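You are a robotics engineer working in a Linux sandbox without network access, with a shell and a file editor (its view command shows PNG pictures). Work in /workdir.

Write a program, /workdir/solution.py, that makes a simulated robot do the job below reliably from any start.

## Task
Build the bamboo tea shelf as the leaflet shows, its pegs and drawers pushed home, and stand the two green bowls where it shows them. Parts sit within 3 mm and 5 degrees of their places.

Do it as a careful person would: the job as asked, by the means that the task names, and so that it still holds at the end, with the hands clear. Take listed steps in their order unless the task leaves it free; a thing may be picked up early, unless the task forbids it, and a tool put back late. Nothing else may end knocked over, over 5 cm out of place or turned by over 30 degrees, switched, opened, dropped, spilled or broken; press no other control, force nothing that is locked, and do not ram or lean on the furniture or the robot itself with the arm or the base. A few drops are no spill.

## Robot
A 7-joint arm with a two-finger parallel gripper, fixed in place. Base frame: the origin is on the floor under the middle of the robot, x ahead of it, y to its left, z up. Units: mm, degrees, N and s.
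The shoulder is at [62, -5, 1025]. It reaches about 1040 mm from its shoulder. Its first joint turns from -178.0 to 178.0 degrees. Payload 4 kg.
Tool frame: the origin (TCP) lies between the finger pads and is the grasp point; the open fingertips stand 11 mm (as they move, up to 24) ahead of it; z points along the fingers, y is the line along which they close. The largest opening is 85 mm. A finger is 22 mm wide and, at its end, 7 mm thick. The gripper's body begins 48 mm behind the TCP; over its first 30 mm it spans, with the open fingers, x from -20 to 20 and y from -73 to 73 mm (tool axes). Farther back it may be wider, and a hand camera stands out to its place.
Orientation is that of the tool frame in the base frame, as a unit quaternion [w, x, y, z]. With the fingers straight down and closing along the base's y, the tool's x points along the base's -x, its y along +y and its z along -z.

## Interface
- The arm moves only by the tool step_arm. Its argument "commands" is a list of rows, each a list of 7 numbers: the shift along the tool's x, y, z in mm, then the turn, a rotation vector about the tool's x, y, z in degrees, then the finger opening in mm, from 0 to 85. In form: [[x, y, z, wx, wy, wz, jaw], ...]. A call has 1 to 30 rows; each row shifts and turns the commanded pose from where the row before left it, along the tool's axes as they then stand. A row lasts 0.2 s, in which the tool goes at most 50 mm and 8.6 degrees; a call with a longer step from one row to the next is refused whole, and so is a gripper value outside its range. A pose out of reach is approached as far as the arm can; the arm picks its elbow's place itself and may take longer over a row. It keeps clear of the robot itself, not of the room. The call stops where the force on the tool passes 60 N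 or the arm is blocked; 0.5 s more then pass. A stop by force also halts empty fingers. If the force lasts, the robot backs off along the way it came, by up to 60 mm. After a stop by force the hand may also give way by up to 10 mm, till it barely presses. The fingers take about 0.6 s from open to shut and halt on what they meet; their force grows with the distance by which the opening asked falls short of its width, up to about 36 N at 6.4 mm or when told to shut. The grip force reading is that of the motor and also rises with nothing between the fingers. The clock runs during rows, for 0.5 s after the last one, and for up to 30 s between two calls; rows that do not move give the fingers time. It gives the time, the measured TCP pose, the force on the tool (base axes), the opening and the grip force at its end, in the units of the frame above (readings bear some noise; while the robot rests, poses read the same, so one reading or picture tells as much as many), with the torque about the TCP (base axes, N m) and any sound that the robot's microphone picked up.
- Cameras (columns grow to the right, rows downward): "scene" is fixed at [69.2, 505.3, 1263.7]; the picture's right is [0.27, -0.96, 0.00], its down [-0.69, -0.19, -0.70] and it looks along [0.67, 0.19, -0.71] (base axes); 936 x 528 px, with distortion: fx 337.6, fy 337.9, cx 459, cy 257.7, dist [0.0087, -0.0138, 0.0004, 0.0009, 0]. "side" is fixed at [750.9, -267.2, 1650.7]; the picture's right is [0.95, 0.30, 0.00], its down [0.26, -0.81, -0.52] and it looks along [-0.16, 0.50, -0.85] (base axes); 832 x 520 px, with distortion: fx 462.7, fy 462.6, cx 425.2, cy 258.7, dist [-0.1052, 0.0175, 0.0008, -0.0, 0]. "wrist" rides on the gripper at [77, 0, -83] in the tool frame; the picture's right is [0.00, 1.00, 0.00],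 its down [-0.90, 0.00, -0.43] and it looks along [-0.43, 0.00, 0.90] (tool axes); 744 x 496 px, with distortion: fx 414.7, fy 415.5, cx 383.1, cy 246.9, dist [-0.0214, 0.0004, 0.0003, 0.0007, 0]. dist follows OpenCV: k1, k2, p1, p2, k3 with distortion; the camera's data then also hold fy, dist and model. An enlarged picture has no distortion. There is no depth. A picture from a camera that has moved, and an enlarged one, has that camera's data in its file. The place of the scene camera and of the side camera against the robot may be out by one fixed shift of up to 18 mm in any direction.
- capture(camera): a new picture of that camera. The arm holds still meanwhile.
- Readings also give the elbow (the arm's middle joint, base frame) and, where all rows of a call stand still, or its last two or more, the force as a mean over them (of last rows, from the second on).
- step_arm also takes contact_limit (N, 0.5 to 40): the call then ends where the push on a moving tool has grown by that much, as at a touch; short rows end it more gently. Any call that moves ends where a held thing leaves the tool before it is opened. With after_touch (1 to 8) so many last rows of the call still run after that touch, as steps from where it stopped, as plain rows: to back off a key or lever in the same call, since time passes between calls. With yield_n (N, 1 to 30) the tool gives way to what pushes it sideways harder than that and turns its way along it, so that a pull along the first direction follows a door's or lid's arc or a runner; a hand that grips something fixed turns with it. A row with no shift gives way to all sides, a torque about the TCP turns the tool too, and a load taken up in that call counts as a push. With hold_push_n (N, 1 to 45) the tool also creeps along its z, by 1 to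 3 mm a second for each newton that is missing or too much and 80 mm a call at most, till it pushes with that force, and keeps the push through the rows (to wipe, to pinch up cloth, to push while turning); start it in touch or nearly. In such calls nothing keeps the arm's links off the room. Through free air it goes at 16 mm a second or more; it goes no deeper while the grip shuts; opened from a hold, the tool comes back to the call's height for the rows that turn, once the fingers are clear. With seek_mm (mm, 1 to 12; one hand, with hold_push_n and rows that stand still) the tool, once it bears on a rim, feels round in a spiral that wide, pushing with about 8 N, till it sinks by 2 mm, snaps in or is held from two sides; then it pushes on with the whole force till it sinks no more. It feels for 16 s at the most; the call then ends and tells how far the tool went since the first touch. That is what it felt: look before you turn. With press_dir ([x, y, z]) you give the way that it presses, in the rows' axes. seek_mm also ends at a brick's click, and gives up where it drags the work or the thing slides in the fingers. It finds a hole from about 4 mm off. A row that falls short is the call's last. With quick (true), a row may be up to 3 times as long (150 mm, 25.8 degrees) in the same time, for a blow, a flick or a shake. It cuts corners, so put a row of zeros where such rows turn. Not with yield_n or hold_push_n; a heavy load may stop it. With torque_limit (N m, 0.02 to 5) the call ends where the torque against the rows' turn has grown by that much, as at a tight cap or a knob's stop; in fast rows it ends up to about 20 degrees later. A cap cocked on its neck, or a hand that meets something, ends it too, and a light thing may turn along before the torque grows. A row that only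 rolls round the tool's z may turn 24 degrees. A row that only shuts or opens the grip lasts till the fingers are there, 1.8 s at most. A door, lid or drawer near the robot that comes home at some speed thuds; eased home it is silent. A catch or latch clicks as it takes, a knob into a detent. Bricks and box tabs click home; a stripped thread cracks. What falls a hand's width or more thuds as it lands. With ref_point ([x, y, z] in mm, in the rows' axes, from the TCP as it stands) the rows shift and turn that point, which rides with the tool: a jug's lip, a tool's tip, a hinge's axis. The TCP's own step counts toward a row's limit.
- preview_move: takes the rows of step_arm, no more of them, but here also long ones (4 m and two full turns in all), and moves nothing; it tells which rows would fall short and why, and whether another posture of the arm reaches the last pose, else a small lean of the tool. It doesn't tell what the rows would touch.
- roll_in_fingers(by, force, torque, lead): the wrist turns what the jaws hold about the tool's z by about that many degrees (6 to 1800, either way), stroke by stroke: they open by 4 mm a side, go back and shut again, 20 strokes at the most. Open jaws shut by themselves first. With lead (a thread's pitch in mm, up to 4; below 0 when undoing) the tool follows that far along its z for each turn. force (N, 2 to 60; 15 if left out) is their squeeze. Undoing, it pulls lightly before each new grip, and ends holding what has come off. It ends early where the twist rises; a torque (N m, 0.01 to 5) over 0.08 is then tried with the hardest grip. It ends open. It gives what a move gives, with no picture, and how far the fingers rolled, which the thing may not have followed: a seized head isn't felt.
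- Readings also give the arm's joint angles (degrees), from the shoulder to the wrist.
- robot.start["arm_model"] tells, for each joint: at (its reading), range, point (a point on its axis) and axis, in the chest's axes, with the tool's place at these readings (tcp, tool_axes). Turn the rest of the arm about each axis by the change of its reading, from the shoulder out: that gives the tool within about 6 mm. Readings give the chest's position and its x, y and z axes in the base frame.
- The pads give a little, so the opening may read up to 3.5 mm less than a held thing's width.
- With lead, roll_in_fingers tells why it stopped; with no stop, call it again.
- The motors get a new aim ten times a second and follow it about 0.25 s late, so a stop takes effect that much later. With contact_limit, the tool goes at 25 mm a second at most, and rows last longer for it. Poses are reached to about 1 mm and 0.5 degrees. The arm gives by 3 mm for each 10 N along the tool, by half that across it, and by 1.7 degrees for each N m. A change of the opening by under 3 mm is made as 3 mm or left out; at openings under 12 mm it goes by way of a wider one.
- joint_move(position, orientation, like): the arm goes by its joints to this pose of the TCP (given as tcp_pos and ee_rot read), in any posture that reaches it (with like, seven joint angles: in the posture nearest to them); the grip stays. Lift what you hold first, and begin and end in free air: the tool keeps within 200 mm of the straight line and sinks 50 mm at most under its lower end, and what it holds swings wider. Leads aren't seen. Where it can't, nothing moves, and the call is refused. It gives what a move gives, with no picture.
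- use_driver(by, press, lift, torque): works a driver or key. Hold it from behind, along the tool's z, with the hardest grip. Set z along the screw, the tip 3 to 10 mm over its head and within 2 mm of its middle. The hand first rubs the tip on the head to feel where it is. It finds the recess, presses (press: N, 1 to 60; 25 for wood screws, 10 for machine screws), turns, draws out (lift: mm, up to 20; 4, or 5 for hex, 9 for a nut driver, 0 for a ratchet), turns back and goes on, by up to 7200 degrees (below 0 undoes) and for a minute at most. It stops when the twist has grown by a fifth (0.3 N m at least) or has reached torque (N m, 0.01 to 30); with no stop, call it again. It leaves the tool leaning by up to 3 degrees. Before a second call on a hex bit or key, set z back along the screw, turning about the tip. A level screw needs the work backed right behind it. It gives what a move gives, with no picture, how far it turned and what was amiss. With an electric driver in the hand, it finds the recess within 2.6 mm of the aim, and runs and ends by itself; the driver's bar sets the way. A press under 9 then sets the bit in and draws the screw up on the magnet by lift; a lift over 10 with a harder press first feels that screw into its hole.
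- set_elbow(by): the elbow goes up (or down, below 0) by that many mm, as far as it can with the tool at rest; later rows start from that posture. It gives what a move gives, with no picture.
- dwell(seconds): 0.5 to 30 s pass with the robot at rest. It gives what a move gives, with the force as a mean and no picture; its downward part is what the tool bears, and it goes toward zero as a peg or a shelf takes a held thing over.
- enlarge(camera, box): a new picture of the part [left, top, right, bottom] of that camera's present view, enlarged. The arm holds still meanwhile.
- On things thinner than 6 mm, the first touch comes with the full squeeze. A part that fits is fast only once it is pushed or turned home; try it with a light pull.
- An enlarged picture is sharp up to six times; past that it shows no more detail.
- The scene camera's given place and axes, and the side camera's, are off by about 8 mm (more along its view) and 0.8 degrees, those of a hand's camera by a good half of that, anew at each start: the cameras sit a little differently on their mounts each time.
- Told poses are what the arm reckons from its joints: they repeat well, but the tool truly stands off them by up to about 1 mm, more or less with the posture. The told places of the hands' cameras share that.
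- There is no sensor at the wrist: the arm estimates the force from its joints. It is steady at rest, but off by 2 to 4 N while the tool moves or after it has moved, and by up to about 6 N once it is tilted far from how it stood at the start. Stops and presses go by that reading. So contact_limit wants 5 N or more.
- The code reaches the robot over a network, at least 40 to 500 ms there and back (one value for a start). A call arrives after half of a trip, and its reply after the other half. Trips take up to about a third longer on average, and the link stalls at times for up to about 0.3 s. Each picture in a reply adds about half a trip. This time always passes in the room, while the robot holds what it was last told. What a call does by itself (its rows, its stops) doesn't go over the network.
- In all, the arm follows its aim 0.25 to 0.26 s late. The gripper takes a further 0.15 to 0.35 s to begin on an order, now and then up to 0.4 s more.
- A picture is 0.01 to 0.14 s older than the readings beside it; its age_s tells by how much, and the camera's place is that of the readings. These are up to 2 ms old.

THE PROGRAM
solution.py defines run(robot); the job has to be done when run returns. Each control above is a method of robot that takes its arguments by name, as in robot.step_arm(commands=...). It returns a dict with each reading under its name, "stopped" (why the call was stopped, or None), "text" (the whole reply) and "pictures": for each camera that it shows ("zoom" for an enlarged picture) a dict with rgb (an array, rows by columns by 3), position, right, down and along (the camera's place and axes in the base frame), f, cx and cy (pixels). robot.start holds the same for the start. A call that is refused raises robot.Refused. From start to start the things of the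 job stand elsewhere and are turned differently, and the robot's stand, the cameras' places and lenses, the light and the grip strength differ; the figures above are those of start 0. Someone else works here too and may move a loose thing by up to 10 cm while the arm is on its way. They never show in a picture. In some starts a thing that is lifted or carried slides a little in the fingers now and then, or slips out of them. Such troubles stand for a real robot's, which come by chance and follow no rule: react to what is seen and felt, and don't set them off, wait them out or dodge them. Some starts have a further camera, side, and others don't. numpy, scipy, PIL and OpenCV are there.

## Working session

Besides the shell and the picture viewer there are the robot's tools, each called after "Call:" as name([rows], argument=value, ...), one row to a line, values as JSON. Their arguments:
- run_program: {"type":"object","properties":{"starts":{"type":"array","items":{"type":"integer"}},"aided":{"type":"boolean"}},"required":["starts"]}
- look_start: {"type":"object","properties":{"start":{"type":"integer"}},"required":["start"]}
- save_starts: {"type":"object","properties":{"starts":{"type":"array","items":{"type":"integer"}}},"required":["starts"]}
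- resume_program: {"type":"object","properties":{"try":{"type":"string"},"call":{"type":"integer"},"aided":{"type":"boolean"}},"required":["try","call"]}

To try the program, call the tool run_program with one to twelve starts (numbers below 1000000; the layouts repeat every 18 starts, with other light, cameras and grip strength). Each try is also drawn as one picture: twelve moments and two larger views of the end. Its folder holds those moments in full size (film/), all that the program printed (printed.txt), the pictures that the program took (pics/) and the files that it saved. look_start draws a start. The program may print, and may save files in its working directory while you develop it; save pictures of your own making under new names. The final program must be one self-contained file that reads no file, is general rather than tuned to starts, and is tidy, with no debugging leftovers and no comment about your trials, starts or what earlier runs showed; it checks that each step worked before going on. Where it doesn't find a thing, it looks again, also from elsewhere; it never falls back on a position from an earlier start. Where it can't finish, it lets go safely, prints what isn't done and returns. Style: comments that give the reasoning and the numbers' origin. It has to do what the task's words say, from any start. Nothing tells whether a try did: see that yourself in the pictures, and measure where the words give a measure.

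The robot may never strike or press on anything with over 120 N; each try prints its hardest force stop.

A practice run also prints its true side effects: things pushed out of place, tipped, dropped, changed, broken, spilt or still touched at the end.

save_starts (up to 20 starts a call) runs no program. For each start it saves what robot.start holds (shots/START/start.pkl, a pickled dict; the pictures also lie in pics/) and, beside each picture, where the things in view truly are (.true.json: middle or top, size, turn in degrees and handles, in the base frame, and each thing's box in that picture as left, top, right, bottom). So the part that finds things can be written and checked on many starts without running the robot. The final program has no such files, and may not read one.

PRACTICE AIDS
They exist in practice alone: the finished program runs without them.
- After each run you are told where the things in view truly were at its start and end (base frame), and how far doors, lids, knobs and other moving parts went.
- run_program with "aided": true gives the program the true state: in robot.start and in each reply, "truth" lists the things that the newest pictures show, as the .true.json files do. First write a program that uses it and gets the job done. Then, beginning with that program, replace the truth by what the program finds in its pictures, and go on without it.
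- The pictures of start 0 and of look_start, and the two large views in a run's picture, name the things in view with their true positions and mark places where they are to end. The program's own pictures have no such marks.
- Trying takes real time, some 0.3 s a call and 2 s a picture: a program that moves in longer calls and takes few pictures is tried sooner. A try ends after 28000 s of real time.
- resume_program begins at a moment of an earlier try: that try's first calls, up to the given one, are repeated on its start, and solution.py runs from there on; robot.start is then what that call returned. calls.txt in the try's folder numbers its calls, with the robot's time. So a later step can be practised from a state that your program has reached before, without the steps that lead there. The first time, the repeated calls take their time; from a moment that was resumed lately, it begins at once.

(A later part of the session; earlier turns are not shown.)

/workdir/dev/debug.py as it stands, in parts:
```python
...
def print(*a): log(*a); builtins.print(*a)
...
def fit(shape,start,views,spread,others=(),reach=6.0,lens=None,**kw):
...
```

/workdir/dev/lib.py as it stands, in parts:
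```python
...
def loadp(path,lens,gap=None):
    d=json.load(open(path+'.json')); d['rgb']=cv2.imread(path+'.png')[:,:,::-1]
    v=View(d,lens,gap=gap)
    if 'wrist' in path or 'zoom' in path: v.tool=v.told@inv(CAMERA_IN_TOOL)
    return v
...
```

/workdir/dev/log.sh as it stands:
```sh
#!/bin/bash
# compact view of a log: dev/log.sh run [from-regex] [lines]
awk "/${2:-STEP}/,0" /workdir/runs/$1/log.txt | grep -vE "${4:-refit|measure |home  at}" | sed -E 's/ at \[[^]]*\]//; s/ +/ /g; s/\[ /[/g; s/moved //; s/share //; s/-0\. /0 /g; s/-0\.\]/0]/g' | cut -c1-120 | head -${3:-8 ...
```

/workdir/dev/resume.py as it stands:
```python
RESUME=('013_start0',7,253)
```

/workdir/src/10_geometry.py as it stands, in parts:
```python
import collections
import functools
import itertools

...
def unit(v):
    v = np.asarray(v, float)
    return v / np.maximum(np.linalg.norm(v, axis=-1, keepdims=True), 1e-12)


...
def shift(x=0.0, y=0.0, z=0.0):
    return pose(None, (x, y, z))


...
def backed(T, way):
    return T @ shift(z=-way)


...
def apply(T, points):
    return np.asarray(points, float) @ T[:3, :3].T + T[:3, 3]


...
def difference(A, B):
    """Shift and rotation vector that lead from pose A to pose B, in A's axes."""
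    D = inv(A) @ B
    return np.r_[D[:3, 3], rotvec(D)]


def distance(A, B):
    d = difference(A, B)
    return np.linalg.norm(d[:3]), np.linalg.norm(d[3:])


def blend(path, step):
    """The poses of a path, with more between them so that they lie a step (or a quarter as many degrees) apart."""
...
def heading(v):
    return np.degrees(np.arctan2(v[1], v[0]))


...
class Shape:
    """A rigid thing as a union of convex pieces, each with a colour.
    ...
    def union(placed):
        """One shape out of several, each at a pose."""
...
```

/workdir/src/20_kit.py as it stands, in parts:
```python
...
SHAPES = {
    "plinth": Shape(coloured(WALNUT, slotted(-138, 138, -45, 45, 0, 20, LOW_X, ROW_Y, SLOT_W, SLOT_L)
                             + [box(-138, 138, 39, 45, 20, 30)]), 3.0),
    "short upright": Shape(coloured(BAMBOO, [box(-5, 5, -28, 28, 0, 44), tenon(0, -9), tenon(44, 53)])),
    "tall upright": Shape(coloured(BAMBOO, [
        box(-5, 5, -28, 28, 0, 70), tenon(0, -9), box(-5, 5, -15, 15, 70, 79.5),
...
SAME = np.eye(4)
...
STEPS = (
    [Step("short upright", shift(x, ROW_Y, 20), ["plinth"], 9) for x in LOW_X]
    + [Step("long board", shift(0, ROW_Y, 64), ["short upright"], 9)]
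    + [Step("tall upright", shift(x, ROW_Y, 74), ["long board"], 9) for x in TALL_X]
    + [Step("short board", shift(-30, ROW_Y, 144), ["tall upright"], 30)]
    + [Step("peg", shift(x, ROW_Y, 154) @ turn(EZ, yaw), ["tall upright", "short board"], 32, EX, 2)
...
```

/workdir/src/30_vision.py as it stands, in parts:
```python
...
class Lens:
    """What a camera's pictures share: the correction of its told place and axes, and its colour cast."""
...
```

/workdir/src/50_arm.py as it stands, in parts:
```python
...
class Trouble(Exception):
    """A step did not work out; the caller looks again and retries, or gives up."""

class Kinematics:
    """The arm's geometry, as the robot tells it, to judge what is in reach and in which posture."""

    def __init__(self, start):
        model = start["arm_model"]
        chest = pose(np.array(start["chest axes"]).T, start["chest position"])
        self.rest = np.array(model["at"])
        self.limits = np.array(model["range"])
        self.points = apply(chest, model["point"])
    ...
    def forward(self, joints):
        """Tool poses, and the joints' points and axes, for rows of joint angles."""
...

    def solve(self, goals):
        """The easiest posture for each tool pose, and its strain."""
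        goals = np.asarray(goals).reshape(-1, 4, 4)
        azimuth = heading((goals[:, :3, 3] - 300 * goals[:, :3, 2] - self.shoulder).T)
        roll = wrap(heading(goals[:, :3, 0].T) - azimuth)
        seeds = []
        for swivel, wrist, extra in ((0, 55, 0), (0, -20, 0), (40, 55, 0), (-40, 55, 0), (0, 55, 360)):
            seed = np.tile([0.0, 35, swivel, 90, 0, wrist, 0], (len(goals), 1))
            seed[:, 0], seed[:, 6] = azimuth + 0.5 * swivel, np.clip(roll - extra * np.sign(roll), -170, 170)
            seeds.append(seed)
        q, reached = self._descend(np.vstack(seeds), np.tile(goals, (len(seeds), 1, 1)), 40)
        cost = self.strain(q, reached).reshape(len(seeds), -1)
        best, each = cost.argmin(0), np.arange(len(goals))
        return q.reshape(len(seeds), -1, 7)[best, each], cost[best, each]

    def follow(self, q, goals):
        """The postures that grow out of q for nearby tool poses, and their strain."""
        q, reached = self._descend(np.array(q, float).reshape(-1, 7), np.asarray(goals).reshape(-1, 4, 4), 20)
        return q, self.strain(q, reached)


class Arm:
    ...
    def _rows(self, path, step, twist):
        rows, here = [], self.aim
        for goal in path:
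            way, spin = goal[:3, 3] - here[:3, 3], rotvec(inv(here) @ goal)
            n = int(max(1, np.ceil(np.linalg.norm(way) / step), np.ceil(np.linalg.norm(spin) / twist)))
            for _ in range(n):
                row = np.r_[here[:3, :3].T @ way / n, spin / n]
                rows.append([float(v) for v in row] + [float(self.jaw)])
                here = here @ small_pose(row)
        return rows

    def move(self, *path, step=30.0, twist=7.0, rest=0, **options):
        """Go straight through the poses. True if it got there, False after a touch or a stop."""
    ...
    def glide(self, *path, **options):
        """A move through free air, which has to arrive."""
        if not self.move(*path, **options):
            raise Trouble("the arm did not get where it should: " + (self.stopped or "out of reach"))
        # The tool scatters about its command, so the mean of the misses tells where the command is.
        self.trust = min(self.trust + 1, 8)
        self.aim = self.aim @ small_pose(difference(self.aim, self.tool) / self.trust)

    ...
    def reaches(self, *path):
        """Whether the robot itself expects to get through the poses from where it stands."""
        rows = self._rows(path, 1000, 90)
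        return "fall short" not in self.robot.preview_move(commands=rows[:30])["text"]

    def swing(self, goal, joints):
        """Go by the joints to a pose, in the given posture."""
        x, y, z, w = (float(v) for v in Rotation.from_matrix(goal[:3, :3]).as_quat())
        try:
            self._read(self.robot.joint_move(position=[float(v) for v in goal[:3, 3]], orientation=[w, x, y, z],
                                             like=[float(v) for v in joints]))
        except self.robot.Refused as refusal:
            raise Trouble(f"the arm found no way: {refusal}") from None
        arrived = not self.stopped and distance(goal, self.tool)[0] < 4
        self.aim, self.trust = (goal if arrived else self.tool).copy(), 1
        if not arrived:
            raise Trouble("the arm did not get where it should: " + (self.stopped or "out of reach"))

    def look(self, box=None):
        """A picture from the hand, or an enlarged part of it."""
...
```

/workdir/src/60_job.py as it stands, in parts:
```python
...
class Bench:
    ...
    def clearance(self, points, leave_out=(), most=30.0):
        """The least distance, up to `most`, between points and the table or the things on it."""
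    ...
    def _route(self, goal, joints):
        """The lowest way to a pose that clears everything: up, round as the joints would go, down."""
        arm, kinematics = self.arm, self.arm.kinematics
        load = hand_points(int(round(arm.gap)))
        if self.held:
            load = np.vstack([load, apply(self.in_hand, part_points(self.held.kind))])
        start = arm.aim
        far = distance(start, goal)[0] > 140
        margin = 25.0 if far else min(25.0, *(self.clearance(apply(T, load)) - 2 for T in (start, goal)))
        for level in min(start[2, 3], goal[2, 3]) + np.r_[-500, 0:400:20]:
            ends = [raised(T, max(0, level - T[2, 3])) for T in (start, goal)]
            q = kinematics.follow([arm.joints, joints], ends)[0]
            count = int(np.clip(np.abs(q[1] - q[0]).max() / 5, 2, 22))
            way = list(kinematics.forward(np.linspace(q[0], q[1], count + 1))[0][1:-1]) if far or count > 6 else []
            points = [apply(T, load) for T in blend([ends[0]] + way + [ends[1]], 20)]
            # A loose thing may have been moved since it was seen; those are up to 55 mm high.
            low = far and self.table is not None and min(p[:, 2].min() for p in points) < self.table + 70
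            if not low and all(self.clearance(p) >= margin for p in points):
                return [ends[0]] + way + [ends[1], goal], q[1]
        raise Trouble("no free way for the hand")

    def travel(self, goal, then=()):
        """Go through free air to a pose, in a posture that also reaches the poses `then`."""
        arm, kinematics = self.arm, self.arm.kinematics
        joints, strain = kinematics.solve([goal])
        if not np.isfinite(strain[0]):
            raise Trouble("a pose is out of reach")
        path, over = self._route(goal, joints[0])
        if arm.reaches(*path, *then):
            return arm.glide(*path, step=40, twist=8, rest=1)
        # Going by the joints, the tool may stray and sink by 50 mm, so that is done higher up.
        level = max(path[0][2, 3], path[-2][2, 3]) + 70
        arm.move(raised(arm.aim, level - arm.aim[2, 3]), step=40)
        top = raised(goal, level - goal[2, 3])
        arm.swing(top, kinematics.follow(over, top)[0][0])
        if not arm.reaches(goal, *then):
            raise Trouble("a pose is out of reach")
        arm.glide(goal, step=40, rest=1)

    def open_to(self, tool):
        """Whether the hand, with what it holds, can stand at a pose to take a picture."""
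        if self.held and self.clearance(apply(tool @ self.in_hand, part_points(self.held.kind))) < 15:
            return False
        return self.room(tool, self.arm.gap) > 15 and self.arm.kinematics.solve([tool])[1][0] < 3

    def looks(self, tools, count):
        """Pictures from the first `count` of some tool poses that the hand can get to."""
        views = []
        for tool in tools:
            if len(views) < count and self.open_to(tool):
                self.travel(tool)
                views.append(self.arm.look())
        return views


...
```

View /workdir/runs/015_start0/film.png

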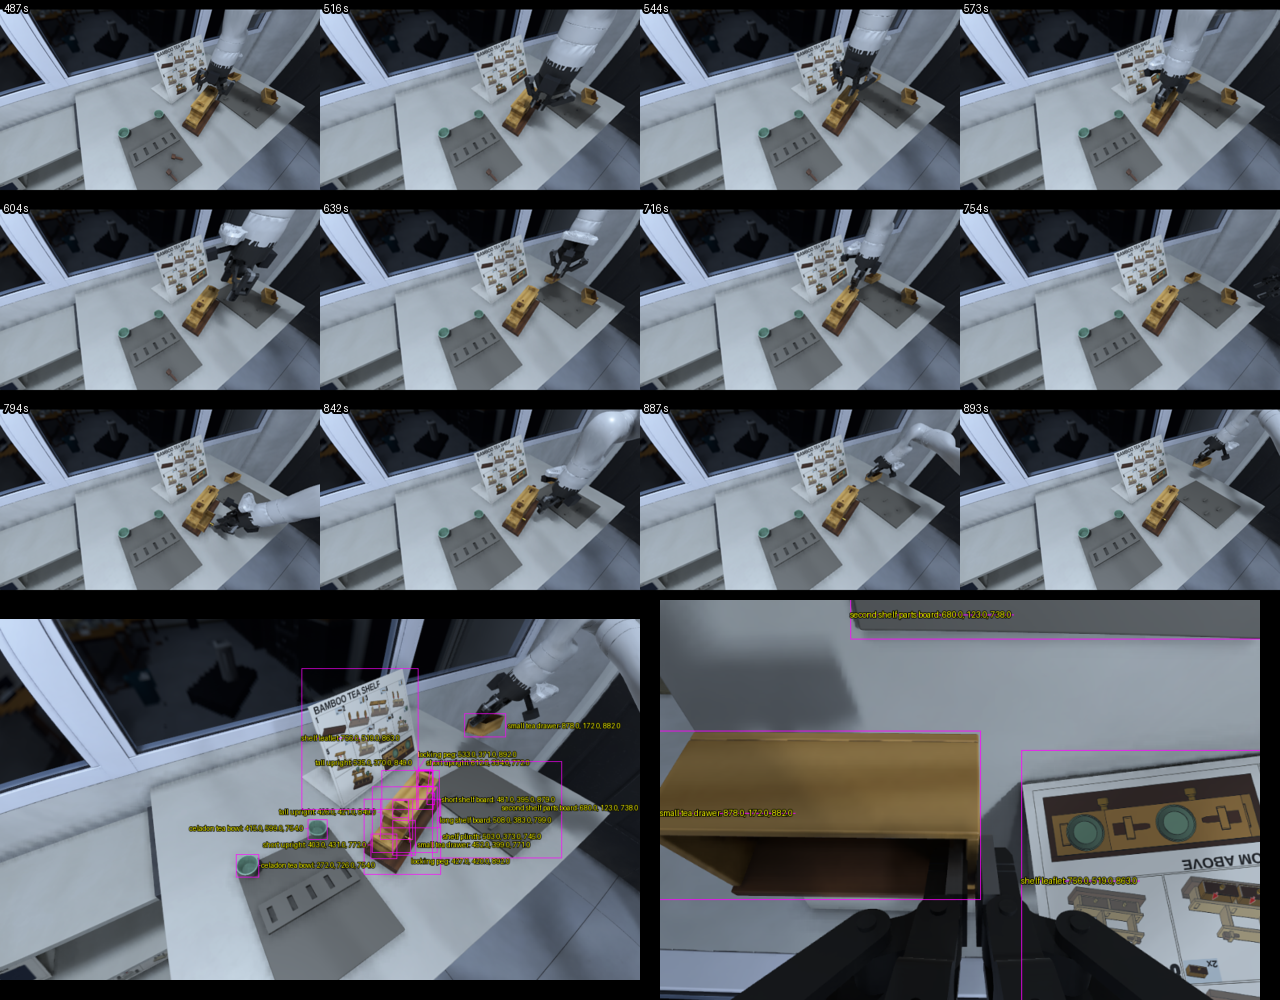

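```bash
cd /workdir && python3 - <<'EOF'
import re
def sub(path, a, b, n=1):
    s=open(path).read(); assert s.count(a)>=1, (path,a); open(path,'w').write(s.replace(a,b) if n==0 else s.replace(a,b,n))

sub('src/50_arm.py','''class Kinematics:''','''class OutOfReach(Trouble):
    """The hand cannot get to a pose; it still stands in free air."""


class Kinematics:''')
sub('src/50_arm.py','''    def solve(self, goals):''','''    def rise(self, T, level):
        """Tool poses from T up to a level. Near full stretch the hand has to come closer as it rises."""
        wrist = backed(T, self.hand)[:3, 3] - self.shoulder
        span, poses = max(self.stretched - 30, np.linalg.norm(wrist)), []
        for height in np.linspace(0, max(0, level - T[2, 3]), 3)[1:]:
            over = np.linalg.norm(wrist[:2]) - np.sqrt(max(span ** 2 - (wrist[2] + height) ** 2, 0))
            poses.append(shift(*(-max(over, 0) * unit(wrist[:2])), height) @ T)
        return poses

    def solve(self, goals):''')
sub('src/50_arm.py','raise Trouble(f"the arm found no way: {refusal}") from None','raise OutOfReach(f"the arm found no way: {refusal}") from None')
sub('src/50_arm.py','''            n = int(max(1, np.ceil(np.linalg.norm(way) / step), np.ceil(np.linalg.norm(spin) / twist)))
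''','''            n = int(max(np.ceil(np.linalg.norm(way) / step - 1e-6), np.ceil(np.linalg.norm(spin) / twist - 1e-6)))
''')
sub('src/50_arm.py','''        return "fall short" not in self.robot.preview_move(commands=rows[:30])["text"]''','''        return not rows or "fall short" not in self.robot.preview_move(commands=rows[:30])["text"]''')

s=open('src/60_job.py').read()
a=s.index('        start = arm.aim\n        far = '); b=s.index('    def open_to')
s=s[:a]+'''        start = arm.aim
        far = distance(start, goal)[0] > 140
        snug = min(25.0, *(self.clearance(apply(T, load)) - 2 for T in (start, goal)))
        for level in min(start[2, 3], goal[2, 3]) + np.r_[-500, 0:400:20]:
            up, down = kinematics.rise(start, level), kinematics.rise(goal, level)[::-1]
            q = kinematics.follow([arm.joints, joints], [up[-1], down[0]])[0]
            count = int(np.clip(np.abs(q[1] - q[0]).max() / 5, 2, 22))
            way = list(kinematics.forward(np.linspace(q[0], q[1], count + 1))[0][1:-1]) if far or count > 6 else []
            points = [apply(T, load) for T in blend([up[-1]] + way + [down[0]], 20)]
            # A loose thing may have been moved since it was seen; those are up to 55 mm high.
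            low = far and self.table is not None and min(p[:, 2].min() for p in points) < self.table + 70
            if not low and all(self.clearance(p) >= (25 if far else snug) for p in points):
                return up, way, down + [goal], q[1]
        raise OutOfReach("no free way for the hand")

    def travel(self, goal, then=()):
        """Go through free air to a pose, in a posture that also reaches the poses `then`."""
        arm, kinematics = self.arm, self.arm.kinematics
        joints, strain = kinematics.solve([goal])
        if not np.isfinite(strain[0]):
            raise OutOfReach("a pose is out of reach")
        up, way, down, over = self._route(goal, joints[0])
        path = up + way + down
        if not arm.reaches(*path, *then):
            # Going by the joints, the tool may stray and sink by 50 mm, so that is done higher up.
            level = max(up[-1][2, 3], down[0][2, 3]) + 70
            path = kinematics.rise(goal, level)[::-1] + [goal]
            if not arm.move(*kinematics.rise(arm.aim, level), step=40) and arm.stopped:
                raise Trouble("the arm did not get where it should: " + arm.stopped)
            arm.swing(path[0], kinematics.follow(over, path[0])[0][0])
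            if not arm.reaches(*path, *then):
                raise OutOfReach("a pose is out of reach")
        arm.glide(*path, step=40, twist=8, rest=1)

'''+s[b:]
s=s.replace('''            if len(views) < count and self.open_to(tool):
                self.travel(tool)
                views.append(self.arm.look())
''','''            if len(views) < count and self.open_to(tool):
                with contextlib.suppress(OutOfReach):
                    self.travel(tool)
                    views.append(self.arm.look())
''')
open('src/60_job.py','w').write(s)
sub('src/10_geometry.py','import collections\n','import collections\nimport contextlib\n')
EOF
echo "RESUME=('015_start0',10,424)" > dev/resume.py; dev/build.sh dev/debug.py dev/resume.py dev/exp4.py
```

```text
built
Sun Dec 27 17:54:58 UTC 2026
```

Call:
resume_program(try="015_start0", call=424, aided=true)

```text
start 0: the program ran to its end; ended at 1016 s after 70 calls; force stops 0; side effects: none; picture: runs/016_start0/film.png
truly, at the start (base frame, mm): shelf plinth middle [503.0, 373.0, 745.0], turned -25.0 degrees; short upright middle [260.0, 571.0, 770.0], turned -45.0 degrees; short upright middle [293.0, 539.0, 770.0], turned -45.0 degrees; short upright middle [325.0, 506.0, 770.0], turned -45.0 degrees; tall upright middle [195.0, 636.0, 793.0], turned -45.0 degrees; tall upright middle [228.0, 604.0, 793.0], turned -45.0 degrees; long shelf board middle [612.0, 185.0, 751.0], turned 47.0 degrees; short shelf board middle [646.0, 93.0, 751.0], turned 47.0 degrees; locking peg middle [172.0, 483.0, 746.0], turned -119.0 degrees; small tea drawer middle [727.0, -20.0, 759.0], turned -15.0 degrees; locking peg middle [239.0, 473.0, 746.0], turned -88.0 degrees; small tea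 drawer middle [881.0, 172.0, 754.0], turned 137.0 degrees; celadon tea bowl middle [272.0, 726.0, 754.0], turned -55.0 degrees; celadon tea bowl middle [415.0, 599.0, 754.0], turned 121.0 degrees; second shelf parts board middle [680.0, 123.0, 738.0], turned -43.0 degrees
truly, at the end (base frame, mm): shelf plinth middle [503.0, 373.0, 745.0], turned -25.0 degrees; short upright middle [612.0, 334.0, 772.0], turned -24.0 degrees; short upright middle [507.0, 383.0, 772.0], turned -25.0 degrees; short upright middle [403.0, 431.0, 772.0], turned -25.0 degrees; tall upright middle [535.0, 370.0, 849.0], turned -25.0 degrees; tall upright middle [426.0, 421.0, 849.0], turned -25.0 degrees; long shelf board middle [508.0, 383.0, 799.0], turned -25.0 degrees; short shelf board middle [480.0, 395.0, 879.0], turned -25.0 degrees; locking peg middle [533.0, 370.0, 892.0], turned 155.0 degrees; small tea drawer middle [452.0, 399.0, 771.0], turned -24.0 degrees; locking peg middle [427.0, 420.0, 892.0], turned -23.0 degrees; small tea drawer middle [555.0, 348.0, 771.0], turned -26.0 degrees; celadon tea bowl middle [272.0, 726.0, 754.0], turned -55.0 degrees; celadon tea bowl middle [415.0, 599.0, 754.0], turned 121.0 degrees; second shelf parts board middle [680.0, 123.0, 738.0], turned -43.0 degrees; shelf leaflet middle [756.0, 519.0, 863.0], turned -32.0 degrees
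TROUBLE 10 the drawer is not at its place 494
```

```bash
cd /workdir && dev/log.sh 016_start0 STEP 70 'refit|home  at'; 
```

```text
STEP 10 drawer 424
 fit003 fit_held [0.1 0.7 0. 0.1 -0.1 -0.5] 0.86 n 247 pic 435
 fit004 fit_held [0.3 -0.4 1.1 -0.2 -1.1 0.5] 0.75 n 286 pic 441
 [442] STOP touch
 fit007 fit_held [0.8 0.8 0. -0.3 -0.3 -0.6] 0.83 n 262 pic 455
 grip [50. -9. 48.] 3.5 [0. 1. 0]
 fit008 fit_held [0. -0.1 0.2 -0.6 0.2 -0.1] 0.85 n 315 pic 460
 fit009 fit_shelf [-0.2 -0.3 0 0. 0 0. ] 0.81 n 78 pic 460
 fit010 fit_held [0. 0 -0.1 -0.2 -0.3 -0.3] 0.88 n 274 pic 463
 fit011 fit_held [0. -0.2 -0.6 -0.5 -0.3 -0.1] 0.94 n 216 pic 465
 fit012 fit_shelf [-0.2 0.6 -0.7 -0.1 0 0.2] 0.88 n 165 pic 465
 fit014 fit_held [0 -0.1 0.3 -0.1 0.1 -0.2] 0.89 n 101 pic 468
 fit015 fit_shelf [-0.2 0.2 0.1 0 0 0.1] 0.93 n 161 pic 468
 way_left [1.5 -50.3 0.4 -0.1 -0.3 0.3] F [0.1 -0.9 2. ]
 fit017 fit_held [0. 0.6 -0.4 0. -0.1 0.3] 0.86 n 89 pic 470
 fit018 fit_shelf [-0.4 -0.7 -0.9 -0.1 0. 0. ] 0.86 n 232 pic 470
 way_left [1.9 -41.8 1.6 -0.4 -0.2 -0.2] F [-3. -2.8 4.3]
 fit020 fit_shelf [-1.1 0.7 2.5 0 0.1 0.6] 0.67 n 1013 pic 480
 fit021 measure drawer [-0.8 1.7 0.8 0.4 0.5 0.4] 0.42 n 422 pic 480
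 fit022 measure drawer [0.1 0.3 0.8 -1.2 -0.9 -0.7] 0.34 n 500 pic 480
 fit023 measure drawer [0.3 0. 1.4 -0.9 -0.9 -1.1] 0.26 n 536 pic 480
 fit024 measure drawer [0.5 -0.1 1.6 -2. -1.3 0.6] 0.30 n 557 pic 480
 fit025 measure drawer [0.1 -3. -1.2 -3.2 0.9 -0.2] 0.30 n 567 pic 480
 fit026 measure drawer [1.1 0.9 -1.6 1.1 -0.4 0.9] 0.35 n 555 pic 480
 fit027 measure drawer [0.8 1.3 -1.3 3.1 -0.1 0.5] 0.50 n 571 pic 480
 fit028 measure drawer [0.7 -0.9 -2.2 -0.2 0. 0.5] 0.69 n 632 pic 480
 fit029 measure drawer [0.8 1.5 -1.7 2.7 -0.1 0. ] 0.49 n 612 pic 480
 fit030 measure drawer [0.8 2.3 -2. 3.1 -0.1 -0.8] 0.40 n 576 pic 480
 fit031 measure drawer [1.5 1.5 -1.6 0.9 -0.7 0.7] 0.37 n 800 pic 480
 fit032 measure drawer [1.3 0.4 -1.2 -1.7 -0.7 -0.9] 0.27 n 902 pic 480
 MEASURE drawer [2. -39.2 -2.3 -0.2 0. 0.5]
 fit033 fit_shelf [-0.8 0. 1.9 0.1 0 1. ] 0.58 n 1050 pic 494
 fit034 measure drawer [-2.2 2.8 -1.5 1.1 1.4 0.8] 0.56 n 372 pic 494
 fit035 measure drawer [-0.4 2.1 0.5 1.1 -0.5 0.6] 0.43 n 424 pic 494
 fit036 measure drawer [-1.4 2.5 0.3 2. 1. 1.7] 0.35 n 440 pic 494
 fit037 measure drawer [-0.1 1.3 0.4 0.2 0.1 0.8] 0.32 n 489 pic 494
 fit038 measure drawer [0. -2.9 -0.2 -4.3 0.1 2.1] 0.32 n 583 pic 494
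 fit039 measure drawer [0.5 1.1 1.3 1.3 -0.1 -0.2] 0.23 n 586 pic 494
 fit040 measure drawer [-0.1 3.8 1.1 5.6 0.2 0.8] 0.22 n 491 pic 494
 fit041 measure drawer [-0.3 -0.2 0.2 -0.7 0.7 0.4] 0.18 n 632 pic 494
 fit042 measure drawer [0.3 0.7 0.5 -2.5 0.2 0 ] 0.15 n 666 pic 494
 fit043 measure drawer [-1.4 0.1 -0.9 0.3 1.4 -1.4] 0.12 n 726 pic 494
 fit044 measure drawer [-1.5 -1.9 -0.1 -2. 2.2 0.1] 0.17 n 887 pic 494
 fit045 measure drawer [0.7 1.9 1.1 1.5 -0.5 -1.1] 0.21 n 829 pic 494
 MEASURE drawer [-2.2 2.8 -1.5 1.1 1.4 0.8]
TROUBLE 10 the drawer is not at its place 494
```

View /workdir/runs/016_start0/film.png

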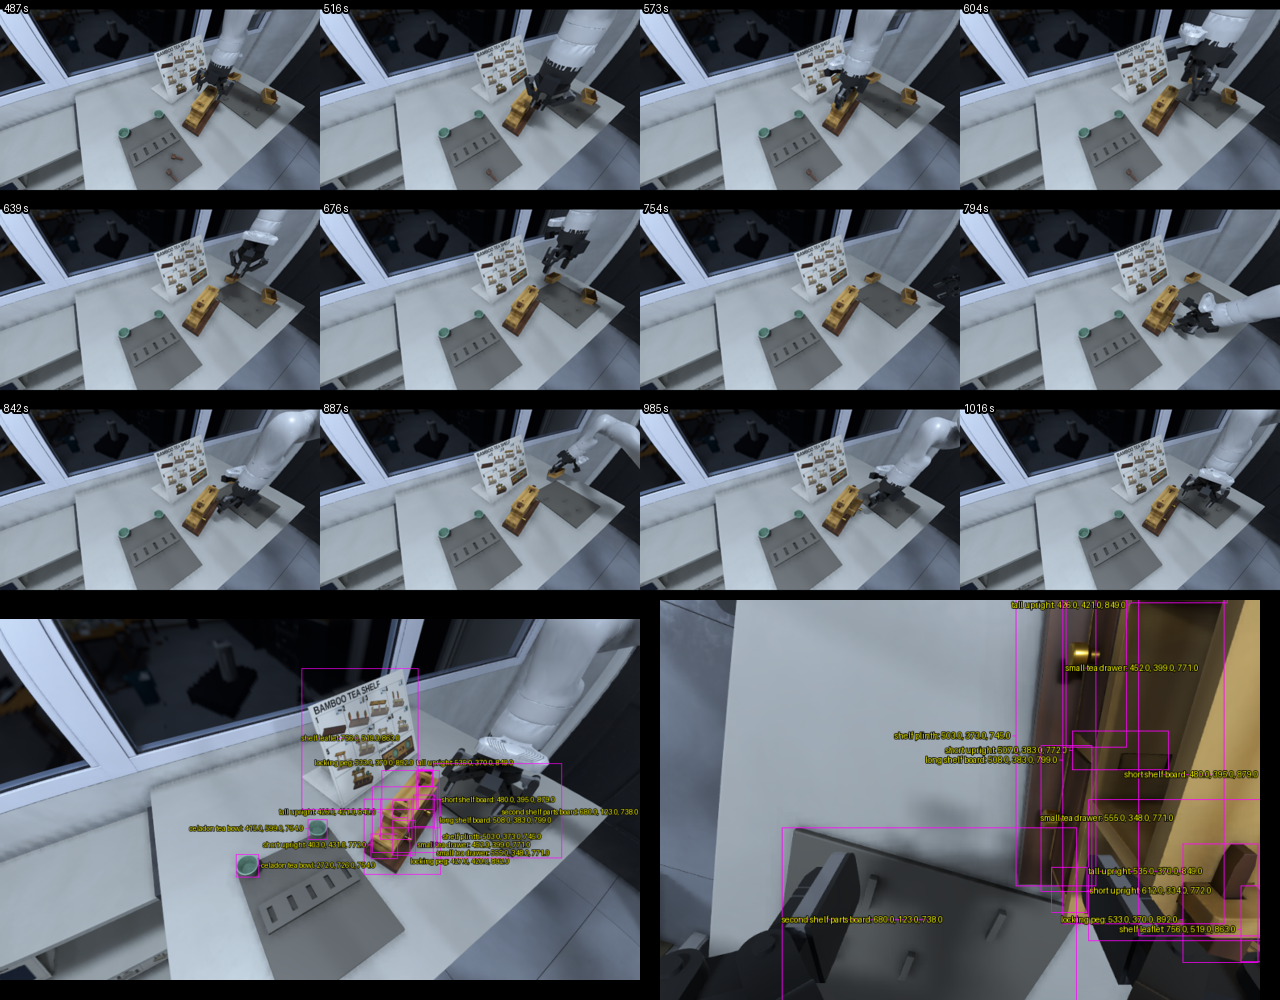

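```bash
cd /workdir && cat dev/mont.py; ls runs/016_start0/pics | tail -12 | tr '\n' ' '; python3 dev/mont.py /tmp/m.png 2 1 runs/016_start0/fits/020.jpg runs/016_start0/fits/028.jpg runs/016_start0/fits/033.jpg runs/016_start0/fits/034.jpg; grep -E "^(47[3-9]|48|49)" runs/016_start0/moves.txt | grep step_arm | cut -c1-230
```

```text
import sys
from PIL import Image
# usage: mont.py out cols scale files...
out,cols,sc=sys.argv[1],int(sys.argv[2]),float(sys.argv[3]); fs=sys.argv[4:]
ims=[]
for f in fs:
    rot=f.endswith('@r'); f=f[:-2] if rot else f
    im=Image.open(f).convert('RGB')
    if rot: im=im.rotate(180)
    ims.append(im.resize((int(im.width*sc),int(im.height*sc)),Image.LANCZOS))
w=max(i.width for i in ims);h=max(i.height for i in ims)
M=Image.new('RGB',(w*cols,h*((len(ims)+cols-1)//cols)))
for i,im in enumerate(ims): M.paste(im,((i%cols)*w,(i//cols)*h))
M.save(out)
522_wrist.json 522_wrist.png 524_wrist.json 524_wrist.png 530_wrist.json 530_wrist.png 534_wrist.json 534_wrist.png 545_wrist.json 545_wrist.png 549_wrist.json 549_wrist.png 473 step_arm rows=3 {} t=956.9 p=[585.2, 290.3, 876.5] q=[-0.014, 0.847, 0.532, -0.003] F=[-1.5, -0.3, 0.1] M=[-0.07, -0.16, -0.01] gap=20.8 gf=0.0 j=[35.1, 48.2, 15.1, 65.1, -13.6, 68.8, 44.5] 
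475 step_arm rows=19 {} t=962.2 p=[556.0, 247.6, 899.9] q=[-0.001, 0.977, -0.215, -0.001] F=[0.0, 1.0, -0.4] M=[-0.21, 0.04, 0.06] gap=85.2 gf=0.0 j=[46.2, 43.6, 37.4, 76.6, -26.9, 68.7, -31.5] 
478 step_arm rows=30 {} t=970.7 p=[499.2, 271.0, 894.8] q=[-0.004, 0.635, 0.772, -0.009] F=[0.2, -0.6, -1.0] M=[0.04, 0.09, -0.02] gap=85.2 gf=0.0 j=[35.7, 36.5, 7.1, 83.9, -4.8, 61.0, 73.5] 
479 step_arm rows=14 {} t=974.4 p=[477.2, 284.2, 899.6] q=[-0.001, 0.215, 0.977, -0.003] F=[-1.3, -1.3, 0.2] M=[0.13, -0.1, 0.05] gap=85.2 gf=0.0 j=[29.1, 34.8, -8.3, 86.7, 5.8, 59.2, 116.3] 
482 step_arm rows=30 {} t=984.7 p=[500.3, 269.2, 853.8] q=[-0.053, 0.957, 0.282, 0.033] F=[-0.6, 0.0, 0.7] M=[-0.2, -0.07, -0.07] gap=0.0 gf=29.2 j=[40.9, 37.0, 20.0, 94.5, -23.7, 47.9, 23.3] 
483 step_arm rows=15 {} t=988.7 p=[513.0, 255.4, 835.1] q=[-0.085, 0.972, -0.216, 0.02] F=[-0.5, 1.6, 0.1] M=[-0.33, -0.05, 0.08] gap=0.0 gf=28.6 j=[46.1, 39.7, 32.2, 98.5, -39.0, 45.4, -19.0] 
484 step_arm rows=10 {'contact_limit': 7} t=991.7 p=[512.9, 255.2, 785.5] q=[-0.085, 0.972, -0.216, 0.021] F=[-0.5, 0.0, 1.9] M=[-0.09, -0.05, -0.02] gap=0.0 gf=28.6 j=[44.1, 44.5, 29.0, 100.5, -44.4, 39.4, -13.8] 
485 step_arm rows=26 {'contact_limit': 10} t=997.8 p=[533.8, 301.2, 786.9] q=[-0.085, 0.972, -0.216, 0.021] F=[-1.3, -0.4, 0.2] M=[0.04, -0.12, -0.12] gap=0.0 gf=28.6 j=[47.2, 48.2, 30.3, 91.9, -42.7, 43.8, -21.2] 
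486 step_arm rows=5 {} t=999.8 p=[523.5, 277.2, 786.8] q=[-0.086, 0.972, -0.216, 0.021] F=[-0.4, 0.7, 0.9] M=[-0.17, 0.01, -0.03] gap=0.0 gf=29.4 j=[45.4, 46.0, 29.2, 96.5, -43.1, 41.3, -17.6] 
487 step_arm rows=2 {} t=1001.2 p=[523.0, 277.2, 837.1] q=[-0.086, 0.972, -0.216, 0.021] F=[0.1, -1.2, -1.6] M=[0.14, 0.0, 0.04] gap=0.0 gf=28.8 j=[48.2, 41.7, 33.8, 94.7, -39.7, 47.8, -21.2] 
489 step_arm rows=4 {} t=1003.6 p=[557.7, 245.4, 903.0] q=[0.001, 0.978, -0.209, -0.001] F=[-1.2, 0.7, 0.8] M=[-0.18, -0.07, 0.07] gap=85.2 gf=0.1 j=[46.9, 44.1, 39.5, 76.0, -28.0, 69.9, -29.9] 
492 step_arm rows=30 {} t=1012.0 p=[497.7, 269.2, 897.9] q=[-0.005, 0.6, 0.8, -0.009] F=[0.8, -2.0, 0.4] M=[0.25, 0.09, 0.03] gap=85.2 gf=0.1 j=[35.1, 36.1, 6.2, 84.0, -4.2, 61.3, 78.2] 
493 step_arm rows=13 {} t=1015.6 p=[477.3, 281.3, 902.2] q=[0.0, 0.208, 0.978, 0.001] F=[-1.6, -0.5, 0.3] M=[0.03, -0.23, 0.0] gap=85.2 gf=0.1 j=[29.8, 34.1, -6.5, 87.2, 4.2, 58.9, 118.7] 
```

View /tmp/m.png

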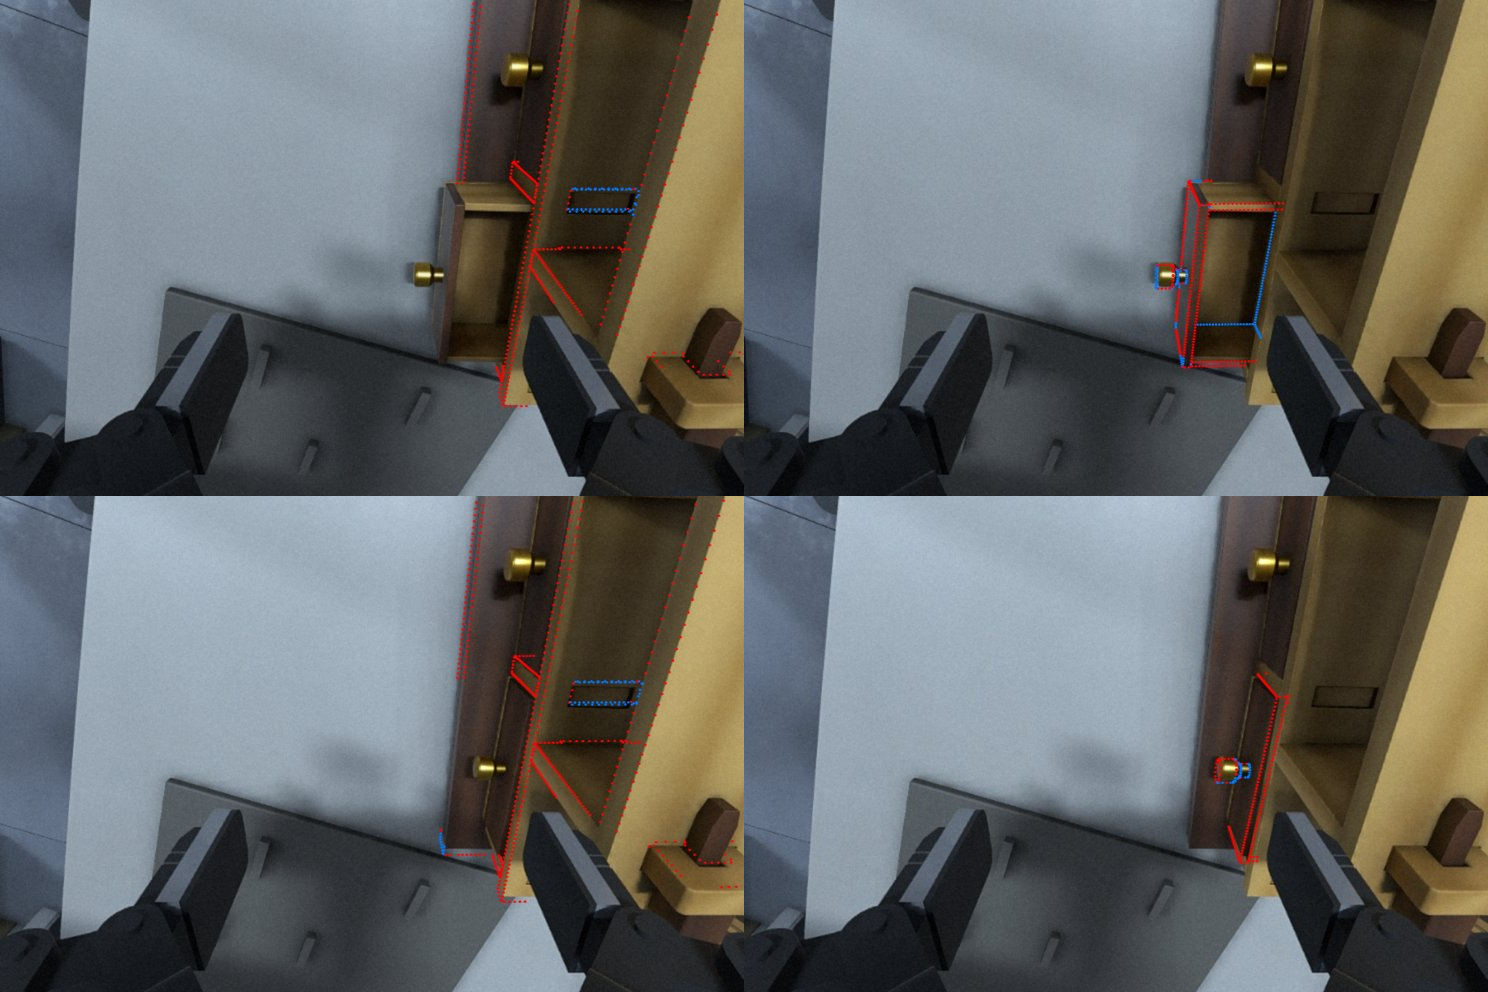

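```bash
cd /workdir && cat > dev/t_shelf.py <<'EOF'
exec(open('/workdir/dev/lib.py').read())
run=sys.argv[1]; D=f'/workdir/runs/{run}/'
st=pickle.load(open(D+sys.argv[2],'rb')); L=Lens(); L.fix=st['fix']; L.cast=st['cast']
print('fix',difference(SAME,L.fix))
P=st['things'][0][1]; print('plinth',P[:3,3],heading(P[:3,0]))
f=open(D+'truths.pkl','rb'); tr=[]
try:
    while 1: tr.append(pickle.load(f))
except EOFError: pass
print([ (t['centre'],t['yaw']) for t in tr[-1][1] if t['name']=='shelf plinth'])
frame=Shape.union([(SHAPES['plinth'],SAME)]+[(SHAPES[s.kind],s.place) for s in STEPS[:7]])
W=sorted(f[:-4] for f in os.listdir(D+'pics') if f.endswith('wrist.png'))
for w in W[-int(sys.argv[3]):]:
    v=loadp(D+'pics/'+w,L,85); d=json.load(open(D+'pics/'+w+'.json'))
    T,s,n=fit(frame,P,[v],[5,5,5,.05,.05,2],[],5)
    T2,s2,n2=fit(frame,P,[v],[5,5,5,2,2,2],[],5)
    print(w,np.round(v.tool[:3,3]),difference(P,T),round(s,2),n,'|',difference(P,T2),round(s2,2),d.get('age_s'))
EOF
timeout 300 python3 dev/t_shelf.py 016_start0 state10.pkl 9
```

```text
fix [-1.93  1.34 -7.94 -0.03  0.42 -0.55]
plinth [502.49 373.24 730.27] -24.99867956155196
[([503.0, 373.0, 745.0], -25.0)]
514_wrist [548. 218. 873.] [-0.24 -0.34 -0.03  0.   -0.    0.01] 0.81 78 | [-0.24 -0.33 -0.03  0.01 -0.    0.  ] 0.81 0.026
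517_wrist [573. 272. 828.] [-0.39  0.35 -0.26 -0.03 -0.04  0.11] 0.74 200 | [ 0.14  0.01 -1.13 -0.16 -0.45  0.18] 0.79 0.047
519_wrist [573. 272. 800.] [-0.34  1.   -1.15  0.14 -0.01 -0.28] 0.67 186 | [-0.37  1.64 -0.64  0.95 -0.03 -0.  ] 0.91 0.03
522_wrist [580. 284. 797.] [-0.33  0.45 -0.34  0.    0.01  0.11] 0.83 163 | [-0.23  0.5  -0.45  0.06 -0.07  0.11] 0.83 0.04
524_wrist [583. 292. 797.] [-0.27 -0.09 -1.02 -0.13  0.01 -0.04] 0.85 232 | [-0.34 -0.66 -0.49 -0.77  0.15  0.07] 0.96 0.048
530_wrist [555. 248. 900.] [-0.41  0.06 -0.25 -0.08  0.04  0.01] 0.72 727 | [-0.46 -0.32 -0.34 -0.51  0.07  0.02] 0.72 0.034
534_wrist [477. 284. 900.] [-1.08 -0.38  0.99  0.02 -0.02  0.11] 0.68 624 | [-1.13 -0.37  1.14  0.06 -0.04  0.09] 0.68 0.043
545_wrist [557. 246. 903.] [-0.05  0.24 -0.36 -0.09  0.04  0.03] 0.84 732 | [-0.18  0.09 -0.61 -0.37  0.1   0.06] 0.84 0.044
549_wrist [477. 281. 903.] [-1.09 -0.77  1.02  0.    0.01  0.11] 0.78 641 | [-1.08 -0.76  0.92 -0.02  0.03  0.12] 0.8 0.028
```

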